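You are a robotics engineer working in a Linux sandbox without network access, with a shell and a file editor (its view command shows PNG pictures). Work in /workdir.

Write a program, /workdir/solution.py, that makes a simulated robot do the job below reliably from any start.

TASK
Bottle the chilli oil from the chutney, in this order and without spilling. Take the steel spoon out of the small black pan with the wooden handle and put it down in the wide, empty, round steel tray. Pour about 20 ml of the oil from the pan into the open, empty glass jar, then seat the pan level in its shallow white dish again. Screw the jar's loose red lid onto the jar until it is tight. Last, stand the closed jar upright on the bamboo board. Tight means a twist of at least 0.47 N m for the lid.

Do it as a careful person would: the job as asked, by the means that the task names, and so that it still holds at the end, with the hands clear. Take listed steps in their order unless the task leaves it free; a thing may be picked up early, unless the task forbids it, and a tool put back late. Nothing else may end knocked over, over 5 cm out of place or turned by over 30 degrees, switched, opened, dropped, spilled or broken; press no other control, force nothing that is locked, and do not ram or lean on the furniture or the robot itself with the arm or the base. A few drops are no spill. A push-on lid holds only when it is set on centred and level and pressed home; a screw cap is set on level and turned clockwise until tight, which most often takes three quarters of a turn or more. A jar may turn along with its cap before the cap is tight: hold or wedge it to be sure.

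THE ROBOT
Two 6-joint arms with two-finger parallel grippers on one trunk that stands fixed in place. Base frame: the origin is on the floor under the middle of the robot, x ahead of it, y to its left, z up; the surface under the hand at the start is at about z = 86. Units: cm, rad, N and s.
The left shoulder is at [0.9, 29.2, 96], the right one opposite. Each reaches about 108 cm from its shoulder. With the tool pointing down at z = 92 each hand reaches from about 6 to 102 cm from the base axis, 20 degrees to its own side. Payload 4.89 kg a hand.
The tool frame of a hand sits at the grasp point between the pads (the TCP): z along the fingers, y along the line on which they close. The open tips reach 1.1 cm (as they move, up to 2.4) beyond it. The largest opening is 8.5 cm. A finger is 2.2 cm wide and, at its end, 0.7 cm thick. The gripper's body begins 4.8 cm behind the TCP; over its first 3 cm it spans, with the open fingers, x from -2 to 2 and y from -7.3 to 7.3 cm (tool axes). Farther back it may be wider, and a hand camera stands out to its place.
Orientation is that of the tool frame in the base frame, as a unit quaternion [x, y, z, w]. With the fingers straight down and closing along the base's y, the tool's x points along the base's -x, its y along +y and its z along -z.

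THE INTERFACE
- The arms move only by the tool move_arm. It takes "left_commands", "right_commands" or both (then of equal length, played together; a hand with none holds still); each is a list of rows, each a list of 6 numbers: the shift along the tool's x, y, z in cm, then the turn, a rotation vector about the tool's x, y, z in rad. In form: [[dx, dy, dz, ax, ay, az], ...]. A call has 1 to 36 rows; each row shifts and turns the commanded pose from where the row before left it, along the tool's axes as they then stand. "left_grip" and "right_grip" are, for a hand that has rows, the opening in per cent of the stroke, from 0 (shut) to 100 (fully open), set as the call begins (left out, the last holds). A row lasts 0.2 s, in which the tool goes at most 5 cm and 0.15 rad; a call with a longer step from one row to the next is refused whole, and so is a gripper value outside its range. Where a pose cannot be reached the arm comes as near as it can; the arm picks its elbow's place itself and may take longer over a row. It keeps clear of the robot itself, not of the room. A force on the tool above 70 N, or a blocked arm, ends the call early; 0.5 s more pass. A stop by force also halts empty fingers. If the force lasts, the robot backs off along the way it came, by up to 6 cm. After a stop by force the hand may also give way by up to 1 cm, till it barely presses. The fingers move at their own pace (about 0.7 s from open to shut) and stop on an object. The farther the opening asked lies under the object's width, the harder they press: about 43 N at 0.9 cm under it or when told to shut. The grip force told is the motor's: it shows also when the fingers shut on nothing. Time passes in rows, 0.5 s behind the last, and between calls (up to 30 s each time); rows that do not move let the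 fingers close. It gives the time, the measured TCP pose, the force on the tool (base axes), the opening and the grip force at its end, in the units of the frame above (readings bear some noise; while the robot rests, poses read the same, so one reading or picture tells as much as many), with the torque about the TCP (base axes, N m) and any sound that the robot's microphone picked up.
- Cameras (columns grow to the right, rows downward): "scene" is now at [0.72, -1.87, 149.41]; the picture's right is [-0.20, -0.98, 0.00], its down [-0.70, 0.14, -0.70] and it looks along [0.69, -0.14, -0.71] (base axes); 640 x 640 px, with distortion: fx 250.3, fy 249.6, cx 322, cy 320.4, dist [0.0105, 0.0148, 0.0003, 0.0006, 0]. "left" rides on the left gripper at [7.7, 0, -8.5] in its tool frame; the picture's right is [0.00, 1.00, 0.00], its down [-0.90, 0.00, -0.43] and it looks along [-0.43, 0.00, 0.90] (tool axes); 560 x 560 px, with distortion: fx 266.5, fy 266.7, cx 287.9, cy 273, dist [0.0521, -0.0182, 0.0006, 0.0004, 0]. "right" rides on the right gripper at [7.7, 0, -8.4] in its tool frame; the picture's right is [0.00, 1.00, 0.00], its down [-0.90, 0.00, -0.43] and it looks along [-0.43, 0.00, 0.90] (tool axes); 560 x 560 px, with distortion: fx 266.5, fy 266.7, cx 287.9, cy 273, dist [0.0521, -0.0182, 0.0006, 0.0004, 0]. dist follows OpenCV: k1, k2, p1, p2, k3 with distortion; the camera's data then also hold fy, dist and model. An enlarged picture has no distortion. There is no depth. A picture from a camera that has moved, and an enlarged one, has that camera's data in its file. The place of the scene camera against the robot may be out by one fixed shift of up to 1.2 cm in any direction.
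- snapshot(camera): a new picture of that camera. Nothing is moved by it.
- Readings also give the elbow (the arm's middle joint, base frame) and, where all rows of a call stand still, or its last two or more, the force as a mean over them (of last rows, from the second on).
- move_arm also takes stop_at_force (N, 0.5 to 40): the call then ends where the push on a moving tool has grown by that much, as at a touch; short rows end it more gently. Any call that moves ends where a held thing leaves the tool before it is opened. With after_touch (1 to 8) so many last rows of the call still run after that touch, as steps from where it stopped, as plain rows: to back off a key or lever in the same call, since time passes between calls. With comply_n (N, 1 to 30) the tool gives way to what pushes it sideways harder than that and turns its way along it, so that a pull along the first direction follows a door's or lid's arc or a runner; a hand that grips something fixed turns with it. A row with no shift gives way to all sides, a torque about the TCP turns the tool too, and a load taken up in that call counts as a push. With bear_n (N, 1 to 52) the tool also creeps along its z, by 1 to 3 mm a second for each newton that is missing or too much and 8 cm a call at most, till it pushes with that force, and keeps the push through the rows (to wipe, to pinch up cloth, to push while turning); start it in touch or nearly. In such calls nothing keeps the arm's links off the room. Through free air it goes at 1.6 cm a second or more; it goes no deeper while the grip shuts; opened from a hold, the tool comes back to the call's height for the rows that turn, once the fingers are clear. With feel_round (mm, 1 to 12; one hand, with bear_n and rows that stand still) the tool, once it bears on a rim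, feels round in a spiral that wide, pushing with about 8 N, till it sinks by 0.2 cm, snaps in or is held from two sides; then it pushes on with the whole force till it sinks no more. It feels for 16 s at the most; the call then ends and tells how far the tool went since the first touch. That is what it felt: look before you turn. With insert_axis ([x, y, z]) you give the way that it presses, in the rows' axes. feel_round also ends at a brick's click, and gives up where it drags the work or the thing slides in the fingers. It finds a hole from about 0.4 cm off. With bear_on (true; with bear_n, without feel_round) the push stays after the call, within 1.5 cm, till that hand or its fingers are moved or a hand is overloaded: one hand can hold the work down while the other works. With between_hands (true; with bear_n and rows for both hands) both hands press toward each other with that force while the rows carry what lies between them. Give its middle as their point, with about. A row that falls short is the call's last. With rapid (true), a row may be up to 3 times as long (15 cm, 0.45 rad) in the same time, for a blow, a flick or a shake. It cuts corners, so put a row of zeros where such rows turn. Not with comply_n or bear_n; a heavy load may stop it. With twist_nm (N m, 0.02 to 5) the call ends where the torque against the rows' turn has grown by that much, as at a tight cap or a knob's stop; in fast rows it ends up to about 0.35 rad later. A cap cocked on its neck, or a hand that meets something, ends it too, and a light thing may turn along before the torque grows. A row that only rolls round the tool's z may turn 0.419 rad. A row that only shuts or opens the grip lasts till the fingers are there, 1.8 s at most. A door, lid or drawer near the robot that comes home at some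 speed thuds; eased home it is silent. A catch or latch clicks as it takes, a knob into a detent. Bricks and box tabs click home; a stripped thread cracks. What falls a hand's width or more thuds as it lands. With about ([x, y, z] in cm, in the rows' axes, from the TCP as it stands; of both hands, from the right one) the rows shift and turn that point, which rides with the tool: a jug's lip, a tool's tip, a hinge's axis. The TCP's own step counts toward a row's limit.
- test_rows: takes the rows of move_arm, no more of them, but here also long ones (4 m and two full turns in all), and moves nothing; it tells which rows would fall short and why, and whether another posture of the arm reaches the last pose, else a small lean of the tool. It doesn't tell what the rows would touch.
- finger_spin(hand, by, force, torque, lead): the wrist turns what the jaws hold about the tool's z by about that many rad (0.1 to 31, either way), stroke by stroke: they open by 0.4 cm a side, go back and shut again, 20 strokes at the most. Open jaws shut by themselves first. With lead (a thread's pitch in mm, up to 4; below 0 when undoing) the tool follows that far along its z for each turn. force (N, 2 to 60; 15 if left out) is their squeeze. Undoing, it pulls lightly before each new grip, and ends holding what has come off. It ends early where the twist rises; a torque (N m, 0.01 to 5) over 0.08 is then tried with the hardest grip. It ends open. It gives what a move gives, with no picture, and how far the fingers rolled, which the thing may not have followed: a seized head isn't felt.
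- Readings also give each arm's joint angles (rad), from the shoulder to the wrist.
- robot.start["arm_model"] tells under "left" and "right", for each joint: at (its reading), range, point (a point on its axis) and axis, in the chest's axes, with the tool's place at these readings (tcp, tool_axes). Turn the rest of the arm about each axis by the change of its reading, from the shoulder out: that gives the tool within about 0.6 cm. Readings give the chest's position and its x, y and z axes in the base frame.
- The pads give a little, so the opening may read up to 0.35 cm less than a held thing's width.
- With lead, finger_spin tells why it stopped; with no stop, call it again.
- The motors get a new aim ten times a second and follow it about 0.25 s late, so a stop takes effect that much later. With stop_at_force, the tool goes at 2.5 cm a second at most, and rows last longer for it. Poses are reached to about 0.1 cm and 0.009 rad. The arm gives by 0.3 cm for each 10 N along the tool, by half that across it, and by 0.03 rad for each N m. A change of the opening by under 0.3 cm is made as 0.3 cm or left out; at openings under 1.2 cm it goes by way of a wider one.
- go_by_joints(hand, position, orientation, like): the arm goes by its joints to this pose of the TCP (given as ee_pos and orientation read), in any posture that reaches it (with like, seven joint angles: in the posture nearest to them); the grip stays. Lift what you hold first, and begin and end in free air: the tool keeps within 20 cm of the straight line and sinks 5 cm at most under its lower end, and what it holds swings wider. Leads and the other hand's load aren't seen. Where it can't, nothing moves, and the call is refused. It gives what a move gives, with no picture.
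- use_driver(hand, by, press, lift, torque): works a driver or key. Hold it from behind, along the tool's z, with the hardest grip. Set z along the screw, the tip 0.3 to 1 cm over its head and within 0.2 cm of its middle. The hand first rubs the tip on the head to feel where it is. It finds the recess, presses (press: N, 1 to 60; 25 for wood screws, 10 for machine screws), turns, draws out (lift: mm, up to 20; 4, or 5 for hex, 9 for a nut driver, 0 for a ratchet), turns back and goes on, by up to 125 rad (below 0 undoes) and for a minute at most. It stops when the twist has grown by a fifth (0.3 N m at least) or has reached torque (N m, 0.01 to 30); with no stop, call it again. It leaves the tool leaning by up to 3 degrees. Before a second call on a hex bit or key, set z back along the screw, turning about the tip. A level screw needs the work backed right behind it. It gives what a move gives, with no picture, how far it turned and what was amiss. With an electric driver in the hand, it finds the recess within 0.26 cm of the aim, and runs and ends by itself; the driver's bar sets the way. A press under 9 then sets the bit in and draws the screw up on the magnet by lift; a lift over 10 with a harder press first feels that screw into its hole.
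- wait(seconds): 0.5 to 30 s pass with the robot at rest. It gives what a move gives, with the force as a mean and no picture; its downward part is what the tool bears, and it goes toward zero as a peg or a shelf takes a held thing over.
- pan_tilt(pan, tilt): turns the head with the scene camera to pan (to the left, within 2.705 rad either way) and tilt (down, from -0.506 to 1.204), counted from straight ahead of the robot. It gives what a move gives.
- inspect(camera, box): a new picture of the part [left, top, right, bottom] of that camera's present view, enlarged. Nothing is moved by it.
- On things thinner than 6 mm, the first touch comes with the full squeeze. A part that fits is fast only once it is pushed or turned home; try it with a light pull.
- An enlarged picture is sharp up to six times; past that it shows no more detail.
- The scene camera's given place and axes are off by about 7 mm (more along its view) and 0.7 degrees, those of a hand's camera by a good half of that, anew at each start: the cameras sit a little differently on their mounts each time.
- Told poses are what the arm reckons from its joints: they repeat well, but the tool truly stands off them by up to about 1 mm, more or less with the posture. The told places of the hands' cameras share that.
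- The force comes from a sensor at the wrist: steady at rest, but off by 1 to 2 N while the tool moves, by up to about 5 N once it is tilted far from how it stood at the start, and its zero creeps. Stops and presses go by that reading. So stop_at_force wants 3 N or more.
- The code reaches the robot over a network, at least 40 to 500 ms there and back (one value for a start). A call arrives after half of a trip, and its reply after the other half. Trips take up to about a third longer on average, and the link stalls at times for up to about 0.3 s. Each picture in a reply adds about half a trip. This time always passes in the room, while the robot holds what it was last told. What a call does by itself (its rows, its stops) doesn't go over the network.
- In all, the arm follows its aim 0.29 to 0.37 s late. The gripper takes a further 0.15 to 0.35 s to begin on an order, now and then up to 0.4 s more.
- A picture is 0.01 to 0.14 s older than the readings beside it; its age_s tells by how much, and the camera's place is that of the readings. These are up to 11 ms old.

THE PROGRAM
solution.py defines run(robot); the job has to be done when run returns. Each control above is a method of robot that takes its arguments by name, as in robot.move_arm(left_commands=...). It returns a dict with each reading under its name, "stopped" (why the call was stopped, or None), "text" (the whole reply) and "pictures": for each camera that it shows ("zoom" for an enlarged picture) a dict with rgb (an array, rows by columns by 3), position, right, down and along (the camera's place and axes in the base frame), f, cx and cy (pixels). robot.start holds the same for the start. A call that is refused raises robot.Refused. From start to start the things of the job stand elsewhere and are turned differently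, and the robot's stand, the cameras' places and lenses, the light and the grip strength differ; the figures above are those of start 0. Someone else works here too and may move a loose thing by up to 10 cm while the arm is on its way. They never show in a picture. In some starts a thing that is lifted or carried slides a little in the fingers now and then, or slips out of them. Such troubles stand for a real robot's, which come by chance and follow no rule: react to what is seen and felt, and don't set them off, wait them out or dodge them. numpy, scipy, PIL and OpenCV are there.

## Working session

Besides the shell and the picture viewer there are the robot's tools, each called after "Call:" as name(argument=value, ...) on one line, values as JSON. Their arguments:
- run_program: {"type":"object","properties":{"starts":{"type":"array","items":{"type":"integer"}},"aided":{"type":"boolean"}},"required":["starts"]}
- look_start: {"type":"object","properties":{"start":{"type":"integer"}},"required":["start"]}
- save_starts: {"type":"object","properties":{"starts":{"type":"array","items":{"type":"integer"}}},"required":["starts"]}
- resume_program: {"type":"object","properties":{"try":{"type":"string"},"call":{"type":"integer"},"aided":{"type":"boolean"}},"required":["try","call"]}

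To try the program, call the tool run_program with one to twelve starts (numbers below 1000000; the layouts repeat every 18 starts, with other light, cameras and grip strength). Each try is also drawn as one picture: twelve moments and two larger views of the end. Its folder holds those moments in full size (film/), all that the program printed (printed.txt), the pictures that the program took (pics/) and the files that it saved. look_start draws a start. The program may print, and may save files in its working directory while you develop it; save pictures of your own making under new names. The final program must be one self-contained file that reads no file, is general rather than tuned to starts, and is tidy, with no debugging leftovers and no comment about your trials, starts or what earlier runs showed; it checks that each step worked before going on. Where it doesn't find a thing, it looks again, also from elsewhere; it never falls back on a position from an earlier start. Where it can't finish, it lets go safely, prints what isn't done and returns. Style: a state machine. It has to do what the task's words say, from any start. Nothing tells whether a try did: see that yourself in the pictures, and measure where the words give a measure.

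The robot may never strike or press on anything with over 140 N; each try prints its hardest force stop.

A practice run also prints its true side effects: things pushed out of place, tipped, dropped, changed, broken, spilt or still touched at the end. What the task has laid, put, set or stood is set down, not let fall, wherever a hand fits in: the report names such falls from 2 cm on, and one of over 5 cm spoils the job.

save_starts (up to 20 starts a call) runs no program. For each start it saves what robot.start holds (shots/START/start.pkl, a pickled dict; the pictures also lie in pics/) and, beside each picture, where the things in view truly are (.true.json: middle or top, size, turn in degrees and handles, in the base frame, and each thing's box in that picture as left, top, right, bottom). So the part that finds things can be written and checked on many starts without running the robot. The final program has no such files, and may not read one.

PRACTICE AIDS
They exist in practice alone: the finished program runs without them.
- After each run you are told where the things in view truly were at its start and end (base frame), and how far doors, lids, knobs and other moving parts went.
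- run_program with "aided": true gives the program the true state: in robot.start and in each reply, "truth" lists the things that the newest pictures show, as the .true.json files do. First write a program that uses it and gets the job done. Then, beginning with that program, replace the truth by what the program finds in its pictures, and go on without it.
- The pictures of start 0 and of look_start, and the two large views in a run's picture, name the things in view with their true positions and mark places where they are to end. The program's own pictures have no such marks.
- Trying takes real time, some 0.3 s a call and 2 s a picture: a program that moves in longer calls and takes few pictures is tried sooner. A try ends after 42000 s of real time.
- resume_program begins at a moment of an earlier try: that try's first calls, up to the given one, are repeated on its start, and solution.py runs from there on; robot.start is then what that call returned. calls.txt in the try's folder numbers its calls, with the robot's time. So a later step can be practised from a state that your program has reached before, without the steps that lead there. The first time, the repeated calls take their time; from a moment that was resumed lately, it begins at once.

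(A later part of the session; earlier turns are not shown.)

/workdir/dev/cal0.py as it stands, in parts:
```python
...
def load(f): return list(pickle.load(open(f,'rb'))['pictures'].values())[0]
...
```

```bash
cd /workdir/dev; cat base.py kinlib.py h3.py fit0.py cal0.py t1.py
```

```text
import numpy as np, cv2, pickle, time, os
from scipy.spatial.transform import Rotation as Rot, Slerp
np.set_printoptions(precision=3, suppress=True, linewidth=160)

def unit(v):
    v = np.asarray(v, float); return v/np.linalg.norm(v)
def frame(z, x):
    z = unit(z); x = np.asarray(x, float); x = unit(x - z*(x@z))
    return np.column_stack([x, np.cross(z, x), z])
def rotv(v): return Rot.from_rotvec(v).as_matrix()
def rz(a): return rotv([0,0,a])
DOWN = np.diag([-1.,1.,-1.])

class Bot:
    def __init__(s, robot):
        s.r = robot; s.last = robot.start; s.n = 0
    def pose(s, h):
        return np.array(s.last[h+'_ee_pos'], float), Rot.from_quat(s.last[h+'_orientation']).as_matrix()
    def rows(s, p0, R0, p1, R1, step=4.0, turn=0.12):
        w = Rot.from_matrix(R0.T@R1).as_rotvec()
        n = max(1, int(np.ceil(max(np.linalg.norm(p1-p0)/step, np.linalg.norm(w)/turn))))
        out = []
        for i in range(n):
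            R = R0@rotv(w*i/n)
            out.append([float(x) for x in np.r_[R.T@(p1-p0)/n, w/n]])
        return out
    def go(s, h, p, R=None, grip=None, step=4.0, turn=0.12, **kw):
        p0, R0 = s.pose(h)
        R = R0 if R is None else R
        rows = s.rows(p0, R0, np.array(p, float), R, step, turn)
        for i in range(0, len(rows), 36):
            a = {h+'_commands': rows[i:i+36]}
            if grip is not None: a[h+'_grip'] = grip
            s.last = s.r.move_arm(**a, **kw)
            if s.last['stopped']: break
        q, Q = s.pose(h)
        print('go', h, np.array(p), 'err', q-p, round(Rot.from_matrix(Q.T@R).magnitude(),4), 'F', s.last[h+'_force'], 'T', s.last[h+'_ft_torque'], 'w', s.last[h+'_width'], 't', s.last['t'], 'stop', s.last['stopped'], list(s.last.get('pictures',{})))
        return s.last
    def save(s, name, rep):
        pickle.dump(rep, open(name+'.pkl','wb'))
    def snap(s, cam, name):
        r = s.r.snapshot(camera=cam); s.save(name, r); return r
    def zoom(s, cam, box, name):
        r = s.r.inspect(camera=cam, box=[int(b) for b in box]); s.save(name, r); return r

def project(pic, P):
    P = np.atleast_2d(P) - pic['position']
    x = P@pic['right']/(P@pic['along']); y = P@pic['down']/(P@pic['along'])
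    d = pic.get('dist')
    if d is not None:
        k1,k2,p1,p2,k3 = d; r2 = x*x+y*y; g = 1+k1*r2+k2*r2*r2+k3*r2**3
        x, y = x*g+2*p1*x*y+p2*(r2+2*x*x), y*g+p1*(r2+2*y*y)+2*p2*x*y
    return np.column_stack([pic['f']*x+pic['cx'], pic.get('fy',pic['f'])*y+pic['cy']])
CAM_P = np.array([7.7,0,-8.45]); CAM_R = frame([-0.431,0,0.902],[0,1,0])
def look_pose(target, along, dist, right):
    C = frame(along, right); R = C@CAM_R.T
    return np.array(target)-unit(along)*dist-R@CAM_P, R
class Arm:
    def __init__(s, start, h):
        m = start['arm_model'][h]; k=[0,1,3,4,5,6]
        s.at=np.array(m['at'])[k]; s.rng=np.array(m['range'])[k]
        c=np.array(start['chest position'])
        s.pt=np.array(m['point'])[k]+c; s.ax=np.array([unit(a) for a in np.array(m['axis'])[k]])
        s.tcp=np.array(m['tcp'])+c; s.R=Rot.from_matrix(np.array(m['tool_axes']).T).as_matrix()
    def fk(s,q):
        R=np.eye(3); t=np.zeros(3); P=[];A=[]
        for i in range(6):
            P.append(R@s.pt[i]+t); A.append(R@s.ax[i])
            Q=rotv(s.ax[i]*(q[i]-s.at[i])); t=t+R@(s.pt[i]-Q@s.pt[i]); R=R@Q
        return R@s.tcp+t, R@s.R, np.array(P), np.array(A)
    def ik(s,p,R,q,it=30):
        q=np.array(q,float)
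        for _ in range(it):
            p0,R0,P,A=s.fk(q)
            e=np.r_[p-p0,20*Rot.from_matrix(R@R0.T).as_rotvec()]
            if np.linalg.norm(e)<0.01: return q,True
            J=np.vstack([np.cross(A,p0-P).T,20*A.T])
            d=np.linalg.solve(J.T@J+0.05*np.eye(6),J.T@e)
            q=q+d*min(1,0.4/np.abs(d).max())
        return q,False
    def all_ik(s,p,R,n=40):
        rng=np.random.default_rng(0); out=[]
        for i in range(n):
            q,ok=s.ik(p,R,rng.uniform(s.rng[:,0],s.rng[:,1]),60)
            if not ok: continue
            mid=s.rng.mean(1); q=(q-mid+np.pi)%(2*np.pi)-np.pi+mid
            if (q<s.rng[:,0]).any() or (q>s.rng[:,1]).any(): continue
            if not any(np.abs(q-o).max()<0.05 for o in out): out.append(q)
        return out
def tool(head, dip, cam_up):
    """head: azimuth of the fingers (deg); dip below horizontal (deg)"""
    h,d=np.radians(head),np.radians(dip)
    z=np.array([np.cos(h)*np.cos(d),np.sin(h)*np.cos(d),-np.sin(d)])
    x=np.array([np.cos(h)*np.sin(d),np.sin(h)*np.sin(d),np.cos(d)])
    return frame(z,x if cam_up else -x)

def joints(b,h): return np.array(b.last[h+'_joint angles'])[[0,1,3,4,5,6]]
def goq(b,arm,h,q):
    p,R,_,_=arm.fk(q)
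    try:
        b.last=b.r.go_by_joints(hand=h,position=[float(x) for x in p],orientation=[float(x) for x in Rot.from_matrix(R).as_quat()],like=[float(x) for x in np.insert(q,2,0)])
        print('goq',h,p,np.degrees(q).round(),np.degrees(joints(b,h)).round(),b.last['t'],b.last['stopped'], b.pose(h)[0]-p)
        return True
    except b.r.Refused as e:
        print('refused',e); return False
def box(pic,P,rad):
    c=project(pic,P)[0]; h=rad*pic['f']/np.linalg.norm(P-pic['position'])
    return [c[0]-h,c[1]-h,c[0]+h,c[1]+h]
def path(b,h,poses,grip=None,step=4.0,turn=0.12,**kw):
    p,R=b.pose(h); rows=[]
    for q,Q in poses:
        rows+=b.rows(p,R,np.array(q,float),Q,step,turn); p,R=np.array(q,float),Q
    for i in range(0,len(rows),36):
        a={h+'_commands':rows[i:i+36]}
        if grip is not None: a[h+'_grip']=grip
        b.last=b.r.move_arm(**a,**kw)
        if b.last['stopped']: print('STOP',b.last['stopped']); break
def grip(b,h,g):
    b.last=b.r.move_arm(**{h+'_commands':[[0]*6],h+'_grip':g}); print('grip',h,g,b.last[h+'_width'],b.last[h+'_grasp_force'],b.last[h+'_force'])
def weigh(b,h,t=2):
    b.last=b.r.wait(seconds=t); print('weigh',b.last[h+'_mean force'],b.last[h+'_ft_torque'],b.last['t'])
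from scipy.optimize import least_squares
from scipy.ndimage import map_coordinates
def circle_pts(c,n,r,th):
    F=frame(n,[1,0.013,0.007]); return c+r*(np.outer(np.cos(th),F[:,0])+np.outer(np.sin(th),F[:,1]))
def fit_rim(pic,c,n,r,widths=(25,12,6,3,2)):
    g=cv2.GaussianBlur(cv2.cvtColor(pic['rgb'],cv2.COLOR_RGB2GRAY).astype(np.float32),(0,0),0.8); g=np.log(g+25)
    th=np.linspace(0,2*np.pi,120,endpoint=False); c=np.array(c,float); n=unit(n)
    for w in widths:
        uv=project(pic,circle_pts(c,n,r,th)); t=np.roll(uv,-1,0)-np.roll(uv,1,0); N=np.c_[t[:,1],-t[:,0]]; N/=np.linalg.norm(N,axis=1)[:,None]
        N*=np.sign(((uv-uv.mean(0))*N).sum())
        s=np.arange(-w,w+.01,.25); Q=uv[:,None]+s[None,:,None]*N[:,None]
        f=lambda o: map_coordinates(g,[(Q+o*N[:,None])[...,1],(Q+o*N[:,None])[...,0]],order=1,mode='nearest')
        d=f(.75)-f(-.75); k=d.argmax(1); E=Q[np.arange(len(th)),k]; ok=d.max(1)>0.08
        F=frame(n,[1,0.013,0.007])
        res=lambda v: ((project(pic,circle_pts(c+v[:3],n+F[:,:2]@v[3:],r,th))-E)*N).sum(1)[ok]
        o=least_squares(res,np.zeros(5),loss='cauchy',f_scale=max(.5,w/6)); c=c+o.x[:3]; n=unit(n+F[:,:2]@o.x[3:])
    return c,n,(np.abs(o.fun)<1).sum()/len(th)
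import sys; sys.path.insert(0,'/workdir/dev')
from base import *
from scipy.optimize import least_squares
def load(f): return list(pickle.load(open(f,'rb'))['pictures'].values())[0]
def rays(pic,uv):
    uv=np.atleast_2d(np.array(uv,float))
    K=np.array([[pic['f'],0,pic['cx']],[0,pic.get('fy',pic['f']),pic['cy']],[0,0,1]])
    xy=cv2.undistortPoints(uv[:,None],K,pic.get('dist'))[:,0]
    return np.c_[xy,np.ones(len(xy))]@np.array([pic['right'],pic['down'],pic['along']])
def fix(pic,x):
    C=np.column_stack([pic['right'],pic['down'],pic['along']]); q=dict(pic)
    q['position']=pic['position']+C@x[:3]; D=C@rotv(x[3:]); q['right'],q['down'],q['along']=D.T
    return q
def hit(pic,uv,z):
    d=rays(pic,uv); return pic['position']+d*((z-pic['position'][2])/d[:,2])[:,None]
def ortho(pic,x0,x1,y0,y1,z,s):
    X,Y=np.meshgrid(np.arange(x0,x1,1/s),np.arange(y0,y1,1/s),indexing='ij')
    uv=project(pic,np.c_[X.ravel(),Y.ravel(),np.full(X.size,z)]).reshape(*X.shape,2).astype(np.float32)
    return cv2.remap(pic['rgb'],uv[...,0],uv[...,1],cv2.INTER_CUBIC)
if __name__=='__main__':
    names=[f'{p}{n}{s}' for n in range(5) for p,s in (('s',''),('z','p'),('z','s'),('z','h'))]
    pics={n:load(n+'.pkl') for n in names if os.path.exists(n+'.pkl')}
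    sift=cv2.SIFT_create(contrastThreshold=0.004); F={}
    for n,p in pics.items():
        o=ortho(p,64,98,-22,28,87.8,20); k,d=sift.detectAndCompute(cv2.cvtColor(o,cv2.COLOR_RGB2GRAY),None)
        P=np.array([[64+a.pt[1]/20,-22+a.pt[0]/20,87.8] for a in k]); F[n]=(P,d,project(p,P))
    M=[]
    for i,a in enumerate(pics):
        for b in list(pics)[i+1:]:
            if a[1]==b[1]: continue
            ms=cv2.BFMatcher().knnMatch(F[a][1],F[b][1],k=2)
            ms=[(m.queryIdx,m.trainIdx) for m,m2 in ms if m.distance<0.7*m2.distance and np.linalg.norm(F[a][0][m.queryIdx]-F[b][0][m.trainIdx])<1.2]
            if len(ms)>4:
                ms=np.array(ms); M.append((a,b,F[a][2][ms[:,0]],F[b][2][ms[:,1]]))
    print(sum(len(m[2]) for m in M))
    def res(x):
        return np.concatenate([(hit(fix(pics[a],x),u,87.8)-hit(fix(pics[b],x),v,87.8))[:,:2].ravel() for a,b,u,v in M])
    r=least_squares(res,np.zeros(6),loss='cauchy',f_scale=0.04)
    print(r.x[:3],np.degrees(r.x[3:]),np.median(np.abs(r.fun)),np.median(np.abs(res(np.zeros(6)))))
    np.save('/tmp/cal.npy',r.x)
exec(open('/workdir/dev/p1_vision.py').read())
import pickle,json,time
np.set_printoptions(precision=1,suppress=True)
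for s in range(18):
    d=pickle.load(open(f'/workdir/shots/{s}/start.pkl','rb'))
    T={t['name']:np.array(t.get('centre',t.get('top'))) for t in json.load(open(f'/workdir/shots/{s}/pics/000_scene.true.json'))['things']}
    v=View(d['pictures']['scene']); out=[];t=time.time()
    for f,n,z in [(find_lid,'lid',87.5),(find_jar,'chutney jar',93.3),(find_pan,'dish',93.8),(find_tray,'spice tin lid',87.6)]:
        p,pl=f(v,np.array([55,0,z]),50); out.append(f'{n[:4]} {(p-T[n])[:2]} {pl.top:.2f}')
    print(s,' | '.join(out),round(time.time()-t,1))
```

```bash
cd /workdir/dev; for i in 1 2 3 4 5 6 7 8; do echo "=== e$i"; cat e$i.py; done; ls ../runs/007_start0 ../runs/007_start0/pics | head -100; cat ../shots/0/pics/000_scene.true.json | head -80
```

```text
=== e1
def run(robot):
    print(os.getcwd(), [m for m in dir(robot) if not m.startswith('_')])
    b = Bot(robot)
    T = {t['name']:t for t in robot.start['truth']}
    print(robot.start['truth'])
    pan = np.array(T['dish']['top'])+[0,0,3]
    jar = np.array(T['chutney jar']['centre']); lid=np.array(T['lid']['centre'])
    r=b.go('left', [40,35,115])
    print(r['text'])
    def box(pic,P,rad):
        c=project(pic,P)[0]; h=rad*pic['f']/np.linalg.norm(P-pic['position'])
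        return [c[0]-h,c[1]-h,c[0]+h,c[1]+h]
    s=b.snap('scene','s0'); print(s['text']); print(s.keys())
    z=b.zoom('scene',box(s['pictures']['scene'],pan,20),'z0'); print(z['text']); print({k:(v if k!='rgb' else v.shape) for k,v in z['pictures']['zoom'].items()})
    p,R=look_pose(pan+[-2,-2,0],[0.2,0,-1],25,[0,1,0]); b.go('right',p,R); s=b.snap('right','s1')
    b.zoom('right',box(s['pictures']['right'],pan,9),'z1')
    p,R=look_pose(pan,[1,0.0,-0.45],27,[0,1,0]); print(p)
    p,R=look_pose(pan+[0,0,3],[1,0.0,-0.5],30,[0,-1,0]); print(p)
    p,R=look_pose(pan+[-2,-2,0],[1,0,-1],25,[0,1,0]); b.go('right',p,R); s=b.snap('right','s2')
    b.zoom('right',box(s['pictures']['right'],pan,9),'z2')
    p,R=look_pose(jar,[0.6,0,-1],25,[0,1,0]); b.go('right',p+[0,0,5],R); b.go('right',p,R); s=b.snap('right','s3')
    b.zoom('right',box(s['pictures']['right'],jar,7),'z3')
    p,R=look_pose(lid,[0.8,0,-1],22,[0,1,0]); b.go('left',p,R); s=b.snap('left','s4')
    b.zoom('left',box(s['pictures']['left'],lid,5),'z4')
    for i in range(4):
        r=robot.wait(seconds=1+i*3); print(r['text'])
=== e2
def run(robot):
    b = Bot(robot); L,Rr=Arm(robot.start,'left'),Arm(robot.start,'right')
    T = {t['name']:t for t in robot.start['truth']}
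    pan = np.array(T['dish']['top'])+[0,0,3]
    b.go('left',[40,35,120])
    q0=joints(b,'right')
    q1,ok=Rr.ik(np.array([55,-20,118.]),tool(25,45,1),np.radians([16,10,90,-27,-81,-9]))
    if not goq(b,Rr,'right',q1):
        for k in (1,2,3,4):
            goq(b,Rr,'right',q0+(q1-q0)*k/4)
    n=0
    for tgt,al,d in [(pan,[0.4,0.2,-1],30),(pan,[1,0.5,-1],28),(pan,[1,0.5,-0.6],30),(pan,[0.3,1,-1],28),(pan,[0.6,-0.4,-1],28)]:
        al=unit(al); right=np.cross(al,[0,0,1]); 
        p,R=look_pose(tgt+[-3,-4,0],al,d,-right if False else right)
        b.go('right',p,R); print(np.degrees(joints(b,'right')).round())
        s=b.snap('right',f's{n}'); pic=s['pictures']['right']
        for nm,P,rad in [('p',pan,8),('s',np.array([83.3,-10,96]),6),('h',np.array([69,-7,93.5]),8)]:
            try: b.zoom('right',box(pic,P,rad),f'z{n}{nm}')
            except robot.Refused as e: print(e)
        n+=1
    b.go('right',[50,-5,105],tool(0,20,1))
    p,R=look_pose([42,-5,109],[0,-1,-0.0],35,[0,0,1]); 
    b.go('left',[42,25,108],tool(-90,25,0)); print(np.degrees(joints(b,'left')).round())
    b.snap('left','g0')
    b.go('right',[50,-5,105],tool(0,20,1),grip=0);b.snap('left','g1');b.snap('right','g2')
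=== e3
def path(b,h,poses,grip=None,step=4.0,turn=0.12,**kw):
    p,R=b.pose(h); rows=[]
    for q,Q in poses:
        rows+=b.rows(p,R,np.array(q,float),Q,step,turn); p,R=np.array(q,float),Q
    for i in range(0,len(rows),36):
        a={h+'_commands':rows[i:i+36]}
        if grip is not None: a[h+'_grip']=grip
        b.last=b.r.move_arm(**a,**kw)
        if b.last['stopped']: print('STOP',b.last['stopped']); break
def grip(b,h,g):
    b.last=b.r.move_arm(**{h+'_commands':[[0]*6],h+'_grip':g}); print('grip',h,g,b.last[h+'_width'],b.last[h+'_grasp_force'],b.last[h+'_force'])
def weigh(b,h,t=2):
    b.last=b.r.wait(seconds=t); print('weigh',b.last[h+'_mean force'],b.last[h+'_ft_torque'],b.last['t'])
def run(robot):
    b = Bot(robot); L,Rr=Arm(robot.start,'left'),Arm(robot.start,'right')
    T = {t['name']:t for t in robot.start['truth']}
    pan = np.array(T['dish']['top'])+[0,-0.1,5.2]; jar=np.array(T['chutney jar']['centre']); tray=np.array(T['spice tin lid']['centre'])
    b.go('left',[40,35,120])
    g=pan+[0.8,-9.2,2.0]
    R=rotv([0,-np.radians(8),0])@tool(97,72,1)
    b.go('right',g+[-15,-5,15],R,grip=45)
    b.go('right',g-R[:,2]*7,R); b.snap('right','sp0'); print(np.degrees(joints(b,'right')).round())
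    b.go('right',g-R[:,2]*1.5,R,step=1.5); grip(b,'right',0); b.snap('right','sp1')
    b.go('right',g-R[:,2]*1.5+[0,-1,8],R,step=1.5); b.snap('right','sp2'); weigh(b,'right')
    R2=rotv(np.radians(27)*unit([1,0.12,0]))@tool(97,72,1)
    t=np.array([tray[0]+0.4,tray[1]-3.8,87.6])
    b.go('right',t-R2[:,2]*1.5+[0,0,14],R2); 
    b.go('right',t-R2[:,2]*1.5+[0,0,3],R2); b.snap('right','sp3')
    b.go('right',t-R2[:,2]*1.5+[0,0,-2],R2,stop_at_force=4,step=0.3); b.snap('right','sp4')
    s=b.snap('scene','s0'); b.zoom('scene',box(s['pictures']['scene'],tray,14),'sp5')
    grip(b,'right',30); b.go('right',b.pose('right')[0]+[0,0,12]); b.snap('right','sp6')
    b.go('right',[50,-25,118],DOWN)
    q1,ok=Rr.ik(np.array([55,-20,116.]),tool(28,50,1),np.radians([16,10,90,-27,-81,-9]))
    goq(b,Rr,'right',q1)
    Pn=rz(np.radians(28.0)); R=tool(28.0,50,1); g=pan+Pn@[-14.2,0,-0.3]-R[:,2]*0.4
    b.go('right',g-R[:,2]*8,R,grip=60); b.go('right',g,R,step=1.5); weigh(b,'right'); b.snap('right','p0')
    grip(b,'right',0); weigh(b,'right'); b.snap('right','p1')
    b.go('right',g+[0,0,10],R,step=1); weigh(b,'right'); b.snap('right','p2')
    inR=Pn.T@R; inp=Pn.T@(g-pan)
    def pour(th,lipz,head=40,back=0.8):
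        H=rz(np.radians(head)); Q=H@rotv([-np.radians(th),0,0])
        lip=np.array([jar[0],jar[1],lipz])-H[:,1]*back
        return lip-Q@[0,6.75,0]+Q@inp, Q@inR
    Rl=tool(-60,50,0); cam=np.array([jar[0],jar[1],91.5])-rz(np.radians(-60))[:,0]*22
    pl=cam-Rl@CAM_P
    b.go('left',pl+[0,0,10],Rl); b.go('left',pl,Rl); print(np.degrees(joints(b,'left')).round())
    sl=b.snap('left','l0')['pictures']['left']
    path(b,'right',[pour(0,103)],step=2,turn=0.05)
    path(b,'right',[pour(t,103-t/30*4.5) for t in range(5,31,5)],step=1,turn=0.05)
    for th in [30,35,38,41,44,47,50,53,56]:
        path(b,'right',[pour(th,max(97.0,98.5-(th-30)*0.08))],step=1,turn=0.02)
        print(th,np.degrees(joints(b,'right')).round()); weigh(b,'right')
        b.snap('right',f'r{th}'); b.zoom('left',box(sl,jar+[0,0,2],8),f'l{th}')
    b.zoom('scene',box(s['pictures']['scene'],jar,9),'sj')
    path(b,'right',[pour(t,103-t/30*4.5 if t<30 else 98.5) for t in range(45,-1,-5)],step=1,turn=0.05)
    b.zoom('left',box(sl,jar+[0,0,-2],5),'lend'); b.zoom('scene',box(s['pictures']['scene'],jar,9),'sj2')
    b.go('right',g+[0,0,10],R,step=2,turn=0.05); weigh(b,'right'); b.snap('right','p3')
    b.go('right',g+[0,0,1],R,step=1); b.go('right',g+[0,0,-0.5],R,step=0.2,stop_at_force=4); grip(b,'right',60)
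    b.go('right',g-R[:,2]*10,R);b.snap('right','p4')
=== e4
def run(robot):
    b = Bot(robot); pan=np.array([82.4,0.2,93.8]); Pn=rz(np.radians(28.0))
    def meas(c,tag):
        p=b.snap('right',tag)['pictures']['right']; c,n,q=fit_rim(p,c,[0,0,1],6.66); n=Pn.T@n
        print('   pan',c,'pitch %.1f roll %.1f q %.2f'%(np.degrees(n[0]),np.degrees(n[1]),q))
    for i,(dip,s,deep) in enumerate([(50,11.6,.4),(50,16.0,.4),(50,16.8,.4),(35,16.0,.4),(35,12.5,.4),(60,9.7,.8)]):
        print('====',dip,s)
        R=tool(28.0,dip,1); g=pan+Pn@[-s,0,-0.3]-R[:,2]*deep
        path(b,'right',[(g+[0,0,6],R)],grip=55); path(b,'right',[(g,R)],step=1.5); weigh(b,'right',1); 
        grip(b,'right',0); meas(pan,f'a{i}')
        path(b,'right',[(g+[0,0,2],R)],step=.4); weigh(b,'right',3); meas(pan+[0,0,1],f'b{i}')
        path(b,'right',[(g+[0,0,0],R)],step=.4); grip(b,'right',55); path(b,'right',[(g+[0,0,6],R)]); 
    meas(pan,'end')
=== e5
def run(robot):
    b = Bot(robot); pan=np.array([82.4,0.2,93.8]); Pn=rz(np.radians(28.0))
    def meas(c,tag,n=[0,0,1]):
        p=b.snap('right',tag)['pictures']['right']; c,n,q=fit_rim(p,c,n,6.66); m=Pn.T@n
        t,R=b.pose('right'); nt=R.T@n
        print('   pan',c,'pitch %.1f roll %.1f q %.2f'%(np.degrees(m[0]),np.degrees(m[1]),q),'in tool',R.T@(c-t),'rel %.1f'%np.degrees(np.arctan2(-nt[2],nt[0])), b.last['right_force'],b.last['right_ft_torque'],b.last['right_width'])
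        return c,n
    b.go('left',[66,14,101],tool(-62,40,0))
    for i,(dip,s,deep) in enumerate([(42,12.6,-.5),(42,14,-.5),(40,12.6,-1.0)]):
        print('====',dip,s,deep)
        R=tool(28.0,dip,1); g=pan+Pn@[-s,0,-0.3]-R[:,2]*deep
        path(b,'right',[(g+[0,0,6],R)],grip=55); path(b,'right',[(g,R)],step=1.5); weigh(b,'right',1); 
        grip(b,'right',0); c0,n=meas(pan,f'a{i}'); c=c0; b.snap('left',f'l{i}a')
        for k in range(5):
            t,R=b.pose('right'); up=np.array([0,0,1.5]); path(b,'right',[(t+up,R)],step=.5); c,n=meas(c+up*.6,f'b{i}{k}')
            t,R=b.pose('right'); Q=rotv(np.cross(n,[0,0,1])); tgt=np.array([c0[0],c0[1],max(c[2],c0[2])])
            path(b,'right',[(tgt+Q@(t-c),Q@R)],step=.5,turn=.03); c=tgt
        c,n=meas(c,f'c{i}'); b.snap('left',f'l{i}b')
        t,R=b.pose('right'); path(b,'right',[(t+c0-c,R)],step=.4); meas(c0,f'd{i}'); grip(b,'right',55); path(b,'right',[(g+[0,0,6],R)]); 
    meas(pan,'end')
=== e6
def fix(pic,x):
    C=np.column_stack([pic['right'],pic['down'],pic['along']]); q=dict(pic)
    q['position']=pic['position']+C@x[:3]; D=C@rotv(x[3:]); q['right'],q['down'],q['along']=D.T
    return q
CAL=np.r_[0.279,-0.226,0.168,np.radians([0.037,-0.049,-0.477])]
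def run(robot):
    b = Bot(robot); pan=np.array([82.4,0.2,93.8]); Pn=rz(np.radians(28.0)); jar=np.array([56.8,-6.7,90.4])
    def meas(tag):
        t,R=b.pose('right')
        p=fix(b.snap('right',tag)['pictures']['right'],CAL); c,n,q=fit_rim(p,t+R@st[0],R@st[1],6.66)
        st[:]=R.T@(c-t),R.T@n
        print('   pan',c,'tilt %.1f q %.2f'%(np.degrees(np.arccos(n[2])),q),'in tool',st[0],st[1], b.last['right_width'])
        return c,n
    R=tool(28.0,39,1); g=pan+Pn@[-12.7,0,-0.3]+R[:,2]*1.0; R0=R
    path(b,'right',[(g+[0,0,6],R)],grip=55); path(b,'right',[(g,R)],step=1.5)
    st=[R.T@(pan-g),R.T@[0,0,1]]
    grip(b,'right',0); meas('a')
    path(b,'right',[(g+[0,0,3],R)],step=.5); meas('b')
    path(b,'right',[(g+[0,0,10],R)],step=1); weigh(b,'right'); meas('c')
    def pour(th,lipz,head=40,back=0.5):
        F=frame(st[1],[0,0,1]); inR=F.T; inp=-F.T@st[0]
        H=rz(np.radians(head)); Q=H@rotv([-np.radians(th),0,0])
        lip=np.array([jar[0],jar[1],lipz])-H[:,1]*back
        return lip-Q@[0,6.75,0]+Q@inp, Q@inR
    Rl=tool(-60,50,0); cam=np.array([jar[0],jar[1],92.5])-rz(np.radians(-60))[:,0]*22
    pl=cam-Rl@CAM_P
    path(b,'left',[(pl+[0,0,10],Rl),(pl,Rl)])
    sl=b.snap('left','l0')['pictures']['left']; b.zoom('left',box(sl,jar+[0,0,1],6.5),'lbeg')
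    path(b,'right',[pour(0,102)],step=2,turn=0.05); meas('d')
    path(b,'right',[pour(t,102-t/25*3.5) for t in range(5,26,5)],step=1,turn=0.05)
    for th in [25,30,33,36,39,42,45,48,51,54,57]:
        path(b,'right',[pour(th,max(96.5,98.5-(th-25)*0.09))],step=1,turn=0.02)
        print(th,np.degrees(joints(b,'right')).round()); weigh(b,'right',2)
        meas(f'r{th}'); b.zoom('left',box(sl,jar+[0,0,1],6.5),f'l{th}')
    path(b,'right',[pour(t,102-t/25*3.5 if t<25 else max(96.5,98.5-(t-25)*0.09)) for t in range(45,-1,-5)],step=1,turn=0.05)
    b.zoom('left',box(sl,jar+[0,0,-2],5),'lend'); s=b.snap('scene','s'); b.zoom('scene',box(s['pictures']['scene'],jar,9),'sj2')
    b.go('right',g+[0,0,10],R0,step=2,turn=0.05); weigh(b,'right'); meas('p3')
    b.go('right',g+[0,0,0],R0,step=.5);  grip(b,'right',55)
    b.go('right',g+[0,0,6],R0);b.snap('right','p4')
=== e7
def rep(b,tag):
    l=b.last; R=b.pose('left')[1]
    print(tag,l['t'],'L',l['left_ee_pos'],'yaw %.0f'%np.degrees(np.arctan2(R[1,0],R[0,0])),l['left_force'],l['left_ft_torque'],l['left_width'],'R',l['right_force'],l['right_ft_torque'],l['stopped'], [x for x in l['text'].split('\n') if not x.startswith(('left_','right_','chest','head','t:','left joints','right joints'))])
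def run(robot):
    b = Bot(robot); b.last=robot.wait(seconds=0.5); jar=np.array([56.8,-6.7,90.2]); lid=np.array([52,22,87.95])
    p,R=b.pose('left'); Rl=lambda a: frame([0,0,-1],[np.cos(np.radians(a)),np.sin(np.radians(a)),0])
    path(b,'left',[(p+[-3,6,15],R),([52,22,104],Rl(130)),([52,22,100],Rl(75))]); b.snap('left','lid0')
    R=tool(38,18,1); h=rz(np.radians(38))[:,0]; g=jar-h*0.4
    path(b,'right',[([62,-18,108],b.pose('right')[1]),(g-h*8+[0,0,12],R),(g-h*7+[0,0,3],R)],grip=100); b.snap('right','j0')
    path(b,'right',[(g,R)],step=1,stop_at_force=6); b.snap('right','j1'); grip(b,'right',0); print(np.degrees(joints(b,'right')).round())
    path(b,'left',[(lid+[0,0,3],Rl(75)),(lid,Rl(75))],step=1.5); grip(b,'left',0); b.snap('left','lid1')
    path(b,'left',[(lid+[0,0,11],Rl(75)),([56.8,-6.7,99],Rl(75))]); rep(b,'above'); b.snap('left','lid2'); b.snap('right','j2'); print(np.degrees(joints(b,'left')).round())
    path(b,'left',[([56.8,-6.7,97.3],Rl(75))]); path(b,'left',[([56.8,-6.7,95],Rl(75))],step=0.15,stop_at_force=5); rep(b,'touch');b.snap('right','j3')
    for k in range(8):
        b.last=robot.move_arm(left_commands=[[0,0,0,0,0,0.1]]*13,bear_n=6,twist_nm=0.6); rep(b,'turn'); b.snap('right',f't{k}')
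        if b.last['stopped']: break
        grip(b,'left',85); b.last=robot.move_arm(left_commands=[[0,0,0,0,0,-0.325]]*4); grip(b,'left',0); rep(b,'back')
    weigh(b,'left',1); rep(b,'w')
    s=b.snap('scene','s'); b.zoom('scene',box(s['pictures']['scene'],jar+[0,0,6],16),'sj2')
    grip(b,'left',100); path(b,'left',[(b.pose('left')[0]+[0,0,6],b.pose('left')[1])]); b.snap('right','j4')
=== e8
def run(robot):
    b = Bot(robot); b.last=robot.wait(seconds=0.5)
    path(b,'left',[([45,35,115],b.pose('left')[1])])
    p,R=b.pose('right'); P=np.array([52,-2,102.])
    path(b,'right',[(p+[0,0,12],R),(P,R)],step=2)
    for i in range(3): weigh(b,'right',4)
    Q=rotv(-np.radians(150)*rz(np.radians(38))[:,0])
    path(b,'right',[(P,rotv(-np.radians(a)*R[:,2])@R) for a in (60,120,150)]); weigh(b,'right',25); print(np.degrees(joints(b,'right')).round())
    b.snap('right','d')
    path(b,'right',[(P,rotv(-np.radians(a)*R[:,2])@R) for a in (120,60,0)])
    for i in range(3): weigh(b,'right',4)
    b.snap('right','e')
../runs/007_start0:
a.pkl
a.png
b.pkl
b.png
c.pkl
c.png
calls.txt
d.pkl
d.png
film
film.png
l0.pkl
l0.png
l25.pkl
l25.png
l30.pkl
l30.png
l33.pkl
l33.png
l36.pkl
l36.png
l39.pkl
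l39.png
l42.pkl
l42.png
l45.pkl
l45.png
l48.pkl
l48.png
l51.pkl
l51.png
l54.pkl
l54.png
l57.pkl
l57.png
lbeg.pkl
lbeg.png
lend.pkl
lend.png
p3.pkl
p3.png
p4.pkl
p4.png
pics
printed.txt
r25.pkl
r25.png
r30.pkl
r30.png
r33.pkl
r33.png
r36.pkl
r36.png
r39.pkl
r39.png
r42.pkl
r42.png
r45.pkl
r45.png
r48.pkl
r48.png
r51.pkl
r51.png
r54.pkl
r54.png
r57.pkl
r57.png
s.pkl
s.png
sj2.pkl
sj2.png
solution.py

../runs/007_start0/pics:
035_right.json
035_right.png
037_right.json
037_right.png
041_right.json
041_right.png
044_left.json
044_left.png
045_zoom.json
045_zoom.png
047_right.json
047_right.png
052_right.json
052_right.png
053_zoom.json
053_zoom.png
057_right.json
057_right.png
058_zoom.json
058_zoom.png
062_right.json
062_right.png
063_zoom.json
063_zoom.png
066_right.json
{"time_s": 0.0, "things": [{"name": "steel spoon", "centre": [82.7, -5.1, 93.0], "size": [16.5, 3.7, 4.8], "yaw": -84.0, "tilt": 16, "foot_top_z": [88.5, 97.6], "box": [272, 261, 304, 284]}, {"name": "spice tin lid", "centre": [49.8, -32.7, 86.8], "size": [19.9, 19.9, 1.6], "yaw": -68.0, "tilt": 0, "foot_top_z": [86.0, 87.6], "box": [351, 313, 412, 362]}, {"name": "tempering pan", "centre": [76.2, -1.9, 91.7], "size": [17.6, 26.5, 6.2], "yaw": -90.0, "tilt": 0, "foot_top_z": [88.6, 94.8], "handles": [[67.6, -7.7, 93.5]], "box": [254, 264, 308, 306]}, {"name": "chutney jar", "centre": [56.8, -6.7, 90.4], "size": [7.2, 7.2, 8.8], "yaw": -156.0, "tilt": 0, "foot_top_z": [86.0, 94.8], "box": [289, 311, 311, 342]}, {"name": "dish", "top": [82.4, 0.3, 88.6], "size": [9.4, 9.4], "yaw": -90.0}, {"name": "bamboo board", "centre": [81.3, 3.5, 86.9], "size": [46.0, 31.0, 1.8], "yaw": -94.0, "tilt": 0, "foot_top_z": [86.0, 87.8], "box": [199, 264, 329, 327]}, {"name": "lid", "centre": [52.0, 22.0, 86.7], "size": [6.1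, 6.1, 1.5], "yaw": -90.0, "tilt": 0, "foot_top_z": [86.0, 87.5], "box": [199, 350, 222, 368]}]}
```

View /workdir/start0/pics/000_scene.png

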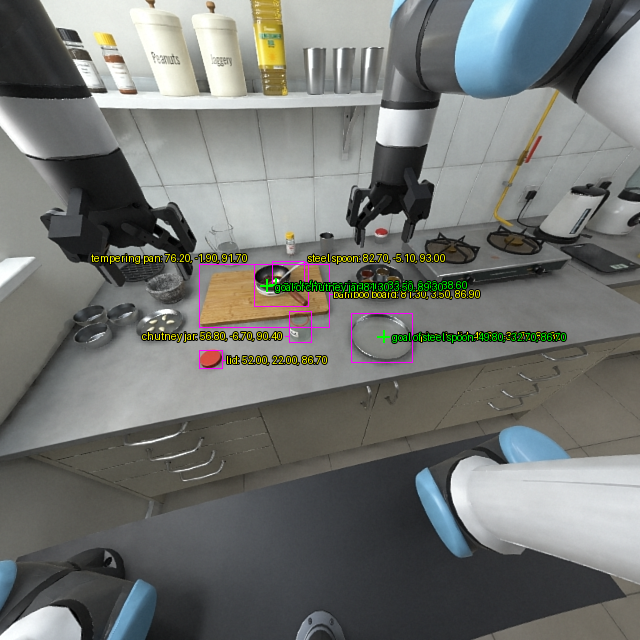

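```bash
cd /workdir/dev; cat > lay.py <<'EOF'
import json,pickle,numpy as np
np.set_printoptions(precision=1,suppress=True)
def truth(s):
    T={}
    for c in ('scene','left','right'):
        try:
            for t in json.load(open(f'/workdir/shots/{s}/pics/000_{c}.true.json'))['things']: T[t['name']]=t
        except FileNotFoundError: pass
    return T
if __name__=='__main__':
  for s in range(18):
    T=truth(s); d=pickle.load(open(f'/workdir/shots/{s}/start.pkl','rb'))
    dish=np.array(T['dish']['top']); h=np.array(T['tempering pan']['handles'][0]); v=dish-h
    sp=np.array(T['steel spoon']['centre'])-dish
    print(s,'dish',dish[:2],'head %.0f'%np.degrees(np.arctan2(v[1],v[0])),'spoon',sp[:2],T['steel spoon']['yaw'],'jar',T['chutney jar']['centre'][:2],T['chutney jar']['yaw'],'lid',T['lid']['centre'][:2],'tray',T['spice tin lid']['centre'][:2],'board',T['bamboo board']['centre'][:2],T['bamboo board']['yaw'],'L',np.array(d['left_ee_pos']),'R',np.array(d['right_ee_pos']),np.array(d['head pan, tilt']))
EOF
python3 lay.py; cat kin.py; cat ../runs/007_start0/printed.txt | tail -50
```

```text
0 dish [82.4  0.3] head 28 spoon [ 0.3 -5.4] -84.0 jar [56.8, -6.7] -156.0 lid [52.0, 22.0] tray [49.8, -32.7] board [81.3, 3.5] -94.0 L [ 35.3  15.9 128.5] R [ 41.5 -23.  127. ] [-0.2  0.8]
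1 dish [87.4  5.4] head 29 spoon [ 0.3 -5.4] -84.0 jar [59.5, 4.8] 25.0 lid [57.0, 27.0] tray [52.7, -18.6] board [86.3, 8.5] -94.0 L [ 50.   25.2 120.7] R [ 36.  -14.4 127.3] [-0.1  0.7]
2 dish [82.4  0.3] head 28 spoon [ 0.3 -5.4] -84.0 jar [56.1, -10.1] 21.0 lid [52.0, 22.0] tray [45.6, -28.0] board [81.3, 3.5] -94.0 L [ 36.3  13.7 128.3] R [ 41.4 -23.1 128.1] [-0.2  0.7]
3 dish [82.4 -4.6] head 29 spoon [ 0.3 -5.4] -84.0 jar [49.6, -2.9] 134.0 lid [52.0, 17.0] tray [46.2, -32.8] board [81.3, -1.5] -94.0 L [ 45.6  12.9 121.6] R [ 35.6 -15.3 128.8] [-0.2  0.8]
4 dish [82.4  0.3] head 28 spoon [ 0.3 -5.4] -84.0 jar [39.3, 4.6] -72.0 lid [52.0, 22.0] tray [53.0, -35.3] board [81.3, 3.5] -94.0 L [ 44.8  15.8 124. ] R [ 43.2 -19.6 127.3] [-0.2  0.7]
5 dish [82.4  0.3] head 28 spoon [ 0.3 -5.4] -84.0 jar [40.7, 18.1] 110.0 lid [52.0, 22.0] tray [46.3, -28.5] board [81.3, 3.5] -94.0 L [ 50.3  24.8 119.5] R [ 43.2 -19.5 125.8] [-0.2  0.8]
6 dish [87.4  5.3] head 28 spoon [ 0.3 -5.4] -84.0 jar [61.3, 7.3] -66.0 lid [57.0, 27.0] tray [51.4, -31.6] board [86.3, 8.5] -94.0 L [ 52.2  20.5 118.9] R [ 37.2 -11.1 127.7] [-0.1  0.7]
7 dish [77.4  0.3] head 28 spoon [ 0.3 -5.3] -84.0 jar [34.1, 3.0] -87.0 lid [47.0, 22.0] tray [41.0, -16.4] board [76.3, 3.5] -94.0 L [ 50.5  24.2 123.6] R [ 43.  -20.1 124.9] [0.1 1. ]
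8 dish [82.4  0.4] head 29 spoon [ 0.3 -5.4] -84.0 jar [48.7, -9.3] 92.0 lid [52.0, 22.0] tray [48.7, -27.9] board [81.3, 3.5] -94.0 L [ 43.7  18.2 125. ] R [ 34.9 -17.  128.8] [-0.1  0.8]
9 dish [77.4  0.4] head 29 spoon [ 0.3 -5.4] -84.0 jar [34.2, 16.1] 77.0 lid [47.0, 22.0] tray [45.0, -41.4] board [76.3, 3.5] -94.0 L [ 42.2  21.7 125.5] R [ 45.3 -14.2 119.5] [-0.3  0.8]
10 dish [82.4  0.4] head 29 spoon [ 0.3 -5.4] -84.0 jar [53.4, -2.9] -28.0 lid [52.0, 22.0] tray [49.9, -39.0] board [81.3, 3.5] -94.0 L [ 52.3  20.2 118.7] R [ 35.9 -14.9 128.5] [-0.3  0.9]
11 dish [87.4  0.3] head 28 spoon [ 0.3 -5.4] -84.0 jar [43.8, 9.6] -144.0 lid [57.0, 22.0] tray [47.7, -13.0] board [86.3, 3.5] -94.0 L [ 49.1  27.1 122.7] R [ 45.2 -14.5 123. ] [-0.2  0.9]
12 dish [77.4  5.3] head 28 spoon [ 0.3 -5.3] -84.0 jar [36.6, 13.4] -116.0 lid [47.0, 27.0] tray [40.0, -32.6] board [76.3, 8.5] -94.0 L [ 48.6  27.9 122.2] R [ 46.3 -10.2 120.2] [-0.2  0.8]
13 dish [77.4 -4.6] head 29 spoon [ 0.3 -5.4] -84.0 jar [45.6, -4.5] 136.0 lid [47.0, 17.0] tray [47.1, -47.5] board [76.3, -1.5] -94.0 L [ 36.5  13.3 128.2] R [ 35.4 -15.8 127.4] [-0.3  0.7]
14 dish [87.4  5.4] head 29 spoon [ 0.3 -5.4] -84.0 jar [54.0, 9.2] -100.0 lid [57.0, 27.0] tray [48.5, -11.6] board [86.3, 8.5] -94.0 L [ 42.1  21.9 125.5] R [ 45.9 -12.2 120.2] [0.1 0.8]
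15 dish [82.4  0.4] head 29 spoon [ 0.3 -5.4] -84.0 jar [53.2, -8.0] 145.0 lid [52.0, 22.0] tray [46.0, -33.8] board [81.3, 3.5] -94.0 L [ 43.3  19.4 125.4] R [ 44.2 -17.2 121.6] [-0.2  0.8]
16 dish [77.4  5.3] head 28 spoon [ 0.3 -5.3] -84.0 jar [39.6, -1.5] 85.0 lid [47.0, 27.0] tray [43.8, -20.0] board [76.3, 8.5] -94.0 L [ 41.1  23.6 127.6] R [ 43.  -19.9 127. ] [0.  0.9]
17 dish [82.4  0.3] head 28 spoon [ 0.3 -5.4] -84.0 jar [50.2, -7.5] 114.0 lid [52.0, 22.0] tray [43.0, -29.1] board [81.3, 3.5] -94.0 L [ 53.   18.4 119.9] R [ 41.4 -23.1 128.1] [-0.2  0.9]
from base import *
class Arm:
    def __init__(s, start, h):
        m = start['arm_model'][h]; k=[0,1,3,4,5,6]
        s.at=np.array(m['at'])[k]; s.rng=np.array(m['range'])[k]
        c=np.array(start['chest position'])
        s.pt=np.array(m['point'])[k]+c; s.ax=np.array([unit(a) for a in np.array(m['axis'])[k]])
        s.tcp=np.array(m['tcp'])+c; s.R=Rot.from_matrix(np.array(m['tool_axes']).T).as_matrix()
    def fk(s,q):
        R=np.eye(3); t=np.zeros(3); P=[];A=[]
        for i in range(6):
            P.append(R@s.pt[i]+t); A.append(R@s.ax[i])
            Q=rotv(s.ax[i]*(q[i]-s.at[i])); t=t+R@(s.pt[i]-Q@s.pt[i]); R=R@Q
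        return R@s.tcp+t, R@s.R, np.array(P), np.array(A)
    def ik(s,p,R,q,it=30):
        q=np.array(q,float)
        for _ in range(it):
            p0,R0,P,A=s.fk(q)
            e=np.r_[p-p0,20*Rot.from_matrix(R@R0.T).as_rotvec()]
            if np.linalg.norm(e)<0.01: return q,True
            J=np.vstack([np.cross(A,p0-P).T,20*A.T])
            d=np.linalg.solve(J.T@J+0.05*np.eye(6),J.T@e)
            q=q+d*min(1,0.4/np.abs(d).max())
        return q,False
    def all_ik(s,p,R,n=40):
        rng=np.random.default_rng(0); out=[]
        for i in range(n):
            q,ok=s.ik(p,R,rng.uniform(s.rng[:,0],s.rng[:,1]),60)
            if not ok: continue
            mid=s.rng.mean(1); q=(q-mid+np.pi)%(2*np.pi)-np.pi+mid
            if (q<s.rng[:,0]).any() or (q>s.rng[:,1]).any(): continue
            if not any(np.abs(q-o).max()<0.05 for o in out): out.append(q)
        return out
def tool(head, dip, cam_up):
    """head: azimuth of the fingers (deg); dip below horizontal (deg)"""
    h,d=np.radians(head),np.radians(dip)
    z=np.array([np.cos(h)*np.cos(d),np.sin(h)*np.cos(d),-np.sin(d)])
    x=np.array([np.cos(h)*np.sin(d),np.sin(h)*np.sin(d),np.cos(d)])
    return frame(z,x if cam_up else -x)
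st=pickle.load(open('/workdir/shots/0/start.pkl','rb'))
L,Rr=Arm(st,'left'),Arm(st,'right')
def show(a,p,R,label=''):
    print(label,p)
    for q in a.all_ik(np.array(p,float),R):
        _,_,P,A=a.fk(q); print('    q',np.degrees(q).round(),'elbow',P[2].round(),'w1',P[3].round(),'w2',P[4].round())
if __name__=='__main__':
    for a in (L,Rr):
        _,_,P,A=a.fk(np.zeros(6)); print(P,A,a.fk(np.zeros(6))[:2])
    show(Rr,[71,-5.8,93.5],tool(28,45,1),'handle up')
    show(Rr,[71,-5.8,93.5],tool(28,60,0),'handle camback')
    show(Rr,[88.5,-5,96],tool(6,55,1),'spoon')
    show(Rr,[88.5,-5,96],tool(6,55,0),'spoon')
    for hd in (-30,-60,-90,-110):
        show(L,[55,0,90],tool(hd,15,1),f'jar {hd}')
grip right 0 2.4 41.9 [-0.1, 0.1, 0.4]
   pan [82.319  0.029 93.972] tilt 0.4 q 0.99 in tool [ 8.369 -0.062  8.429] [ 0.77  -0.    -0.638] 2.4
   pan [82.224  0.274 96.985] tilt 0.6 q 0.99 in tool [ 8.347 -0.039  8.458] [ 0.771 -0.    -0.637] 2.4
weigh [-1.04, -0.05, -2.97] [-0.33, 0.41, -0.08] 52.4
   pan [ 82.3     0.126 104.132] tilt 0.8 q 0.99 in tool [ 8.342 -0.022  8.447] [ 0.771 -0.001 -0.637] 2.4
   pan [ 61.526 -12.272 102.02 ] tilt 0.2 q 1.00 in tool [ 8.365 -0.033  8.455] [ 0.771 -0.001 -0.637] 2.4
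25 [  4.  -1. 116. -12. -76. -41.]
weigh [-1.05, 0.67, -2.4] [-0.46, 0.43, -0.14] 67.7
   pan [ 61.092 -11.821 101.4  ] tilt 25.0 q 1.00 in tool [8.347 0.031 8.461] [ 0.771 -0.002 -0.637] 2.4
30 [  6.  -2. 117. -10. -81. -43.]
weigh [-0.88, 0.59, -3.23] [-0.42, 0.41, -0.09] 73.0
   pan [ 60.905 -11.476 101.349] tilt 29.8 q 1.00 in tool [ 8.363 -0.017  8.463] [ 0.772 -0.001 -0.636] 2.4
33 [  8.  -3. 118.  -7. -83. -44.]
weigh [-0.37, 1.3, -2.7] [-0.46, 0.51, -0.17] 77.9
   pan [ 60.715 -11.471 101.459] tilt 33.0 q 1.00 in tool [ 8.371 -0.019  8.457] [ 0.771 -0.002 -0.637] 2.4
36 [  9.  -3. 118.  -6. -85. -46.]
weigh [-0.26, 0.99, -2.45] [-0.43, 0.54, -0.14] 82.8
   pan [ 60.694 -11.206 101.423] tilt 36.0 q 1.00 in tool [8.337 0.017 8.457] [ 0.771 -0.001 -0.637] 2.4
39 [ 10.  -3. 119.  -4. -88. -47.]
weigh [-0.51, 1.41, -3.13] [-0.45, 0.45, -0.19] 87.7
   pan [ 60.441 -11.147 101.511] tilt 39.2 q 1.00 in tool [ 8.312 -0.019  8.44 ] [ 0.771 -0.001 -0.637] 2.4
42 [ 12.  -3. 119.  -2. -91. -49.]
weigh [-0.95, 1.11, -2.74] [-0.42, 0.5, -0.17] 92.6
   pan [ 60.366 -10.886 101.484] tilt 41.8 q 1.00 in tool [ 8.355 -0.028  8.439] [ 0.773 -0.002 -0.635] 2.4
45 [ 13.  -3. 120.   0. -92. -51.]
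weigh [-0.82, 1.38, -2.36] [-0.45, 0.55, -0.23] 97.5
   pan [ 60.186 -10.757 101.485] tilt 45.1 q 1.00 in tool [ 8.38  -0.017  8.426] [ 0.772 -0.001 -0.635] 2.4
48 [ 15.  -3. 121.   3. -96. -52.]
weigh [-0.71, 1.99, -1.87] [-0.47, 0.6, -0.27] 102.3
   pan [ 60.011 -10.55  101.475] tilt 47.9 q 1.00 in tool [ 8.359 -0.03   8.445] [ 0.773 -0.002 -0.634] 2.4
51 [ 16.  -3. 122.   5. -98. -54.]
weigh [-0.95, 1.55, -1.37] [-0.42, 0.62, -0.2] 107.2
   pan [ 59.843 -10.319 101.74 ] tilt 51.1 q 0.97 in tool [ 8.35  -0.008  8.428] [ 0.772 -0.003 -0.635] 2.4
54 [ 17.  -4. 122.   7. -99. -56.]
weigh [-0.31, 1.66, -2.05] [-0.41, 0.62, -0.24] 112.2
   pan [ 59.662 -10.132 102.018] tilt 53.8 q 1.00 in tool [ 8.37  -0.048  8.419] [ 0.773 -0.002 -0.635] 2.4
57 [  19.   -3.  123.    9. -102.  -59.]
weigh [-0.34, 1.82, -1.12] [-0.4, 0.7, -0.27] 117.0
   pan [ 59.428  -9.865 102.154] tilt 57.3 q 1.00 in tool [8.378 0.004 8.438] [ 0.773 -0.001 -0.635] 2.4
go right [ 71.873  -5.397 102.871] err [-0.103  0.097 -0.231] 0.0091 F [-0.9, 0.3, -2.8] T [-0.35, 0.37, -0.09] w 2.4 t 127.7 stop None []
weigh [-0.84, 0.2, -2.68] [-0.35, 0.39, -0.06] 130.4
   pan [ 82.093   0.354 103.771] tilt 0.2 q 1.00 in tool [ 8.333 -0.064  8.417] [ 0.772 -0.001 -0.636] 2.4
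go right [71.873 -5.397 92.871] err [ 0.007 -0.133  0.109] 0.0036 F [-0.7, 0.2, -2.0] T [-0.33, 0.39, -0.08] w 2.4 t 135.6 stop None []
grip right 55 4.73 0.2 [-0.9, -0.1, 1.8]
go right [71.873 -5.397 98.871] err [-0.003  0.077  0.029] 0.0068 F [-1.1, 0.8, 0.8] T [-0.18, -0.01, -0.16] w 4.73 t 138.3 stop None []
```

```bash
cd /workdir/runs/007_start0; python3 ../../dev/mont.py /tmp/m.png 4 400 lbeg.png l42.png l45.png l48.png l51.png l54.png l57.png lend.png; cat ../../dev/mont.py
```

```text
import sys
from PIL import Image
out=sys.argv[1]; cols=int(sys.argv[2]); size=int(sys.argv[3]); fs=sys.argv[4:]
rows=(len(fs)+cols-1)//cols
im=Image.new('RGB',(cols*size,rows*size))
for i,f in enumerate(fs):
    a=Image.open(f).convert('RGB'); k=size/max(a.size); a=a.resize((int(a.size[0]*k),int(a.size[1]*k)),Image.LANCZOS)
    im.paste(a,((i%cols)*size,(i//cols)*size))
im.save(out)
```

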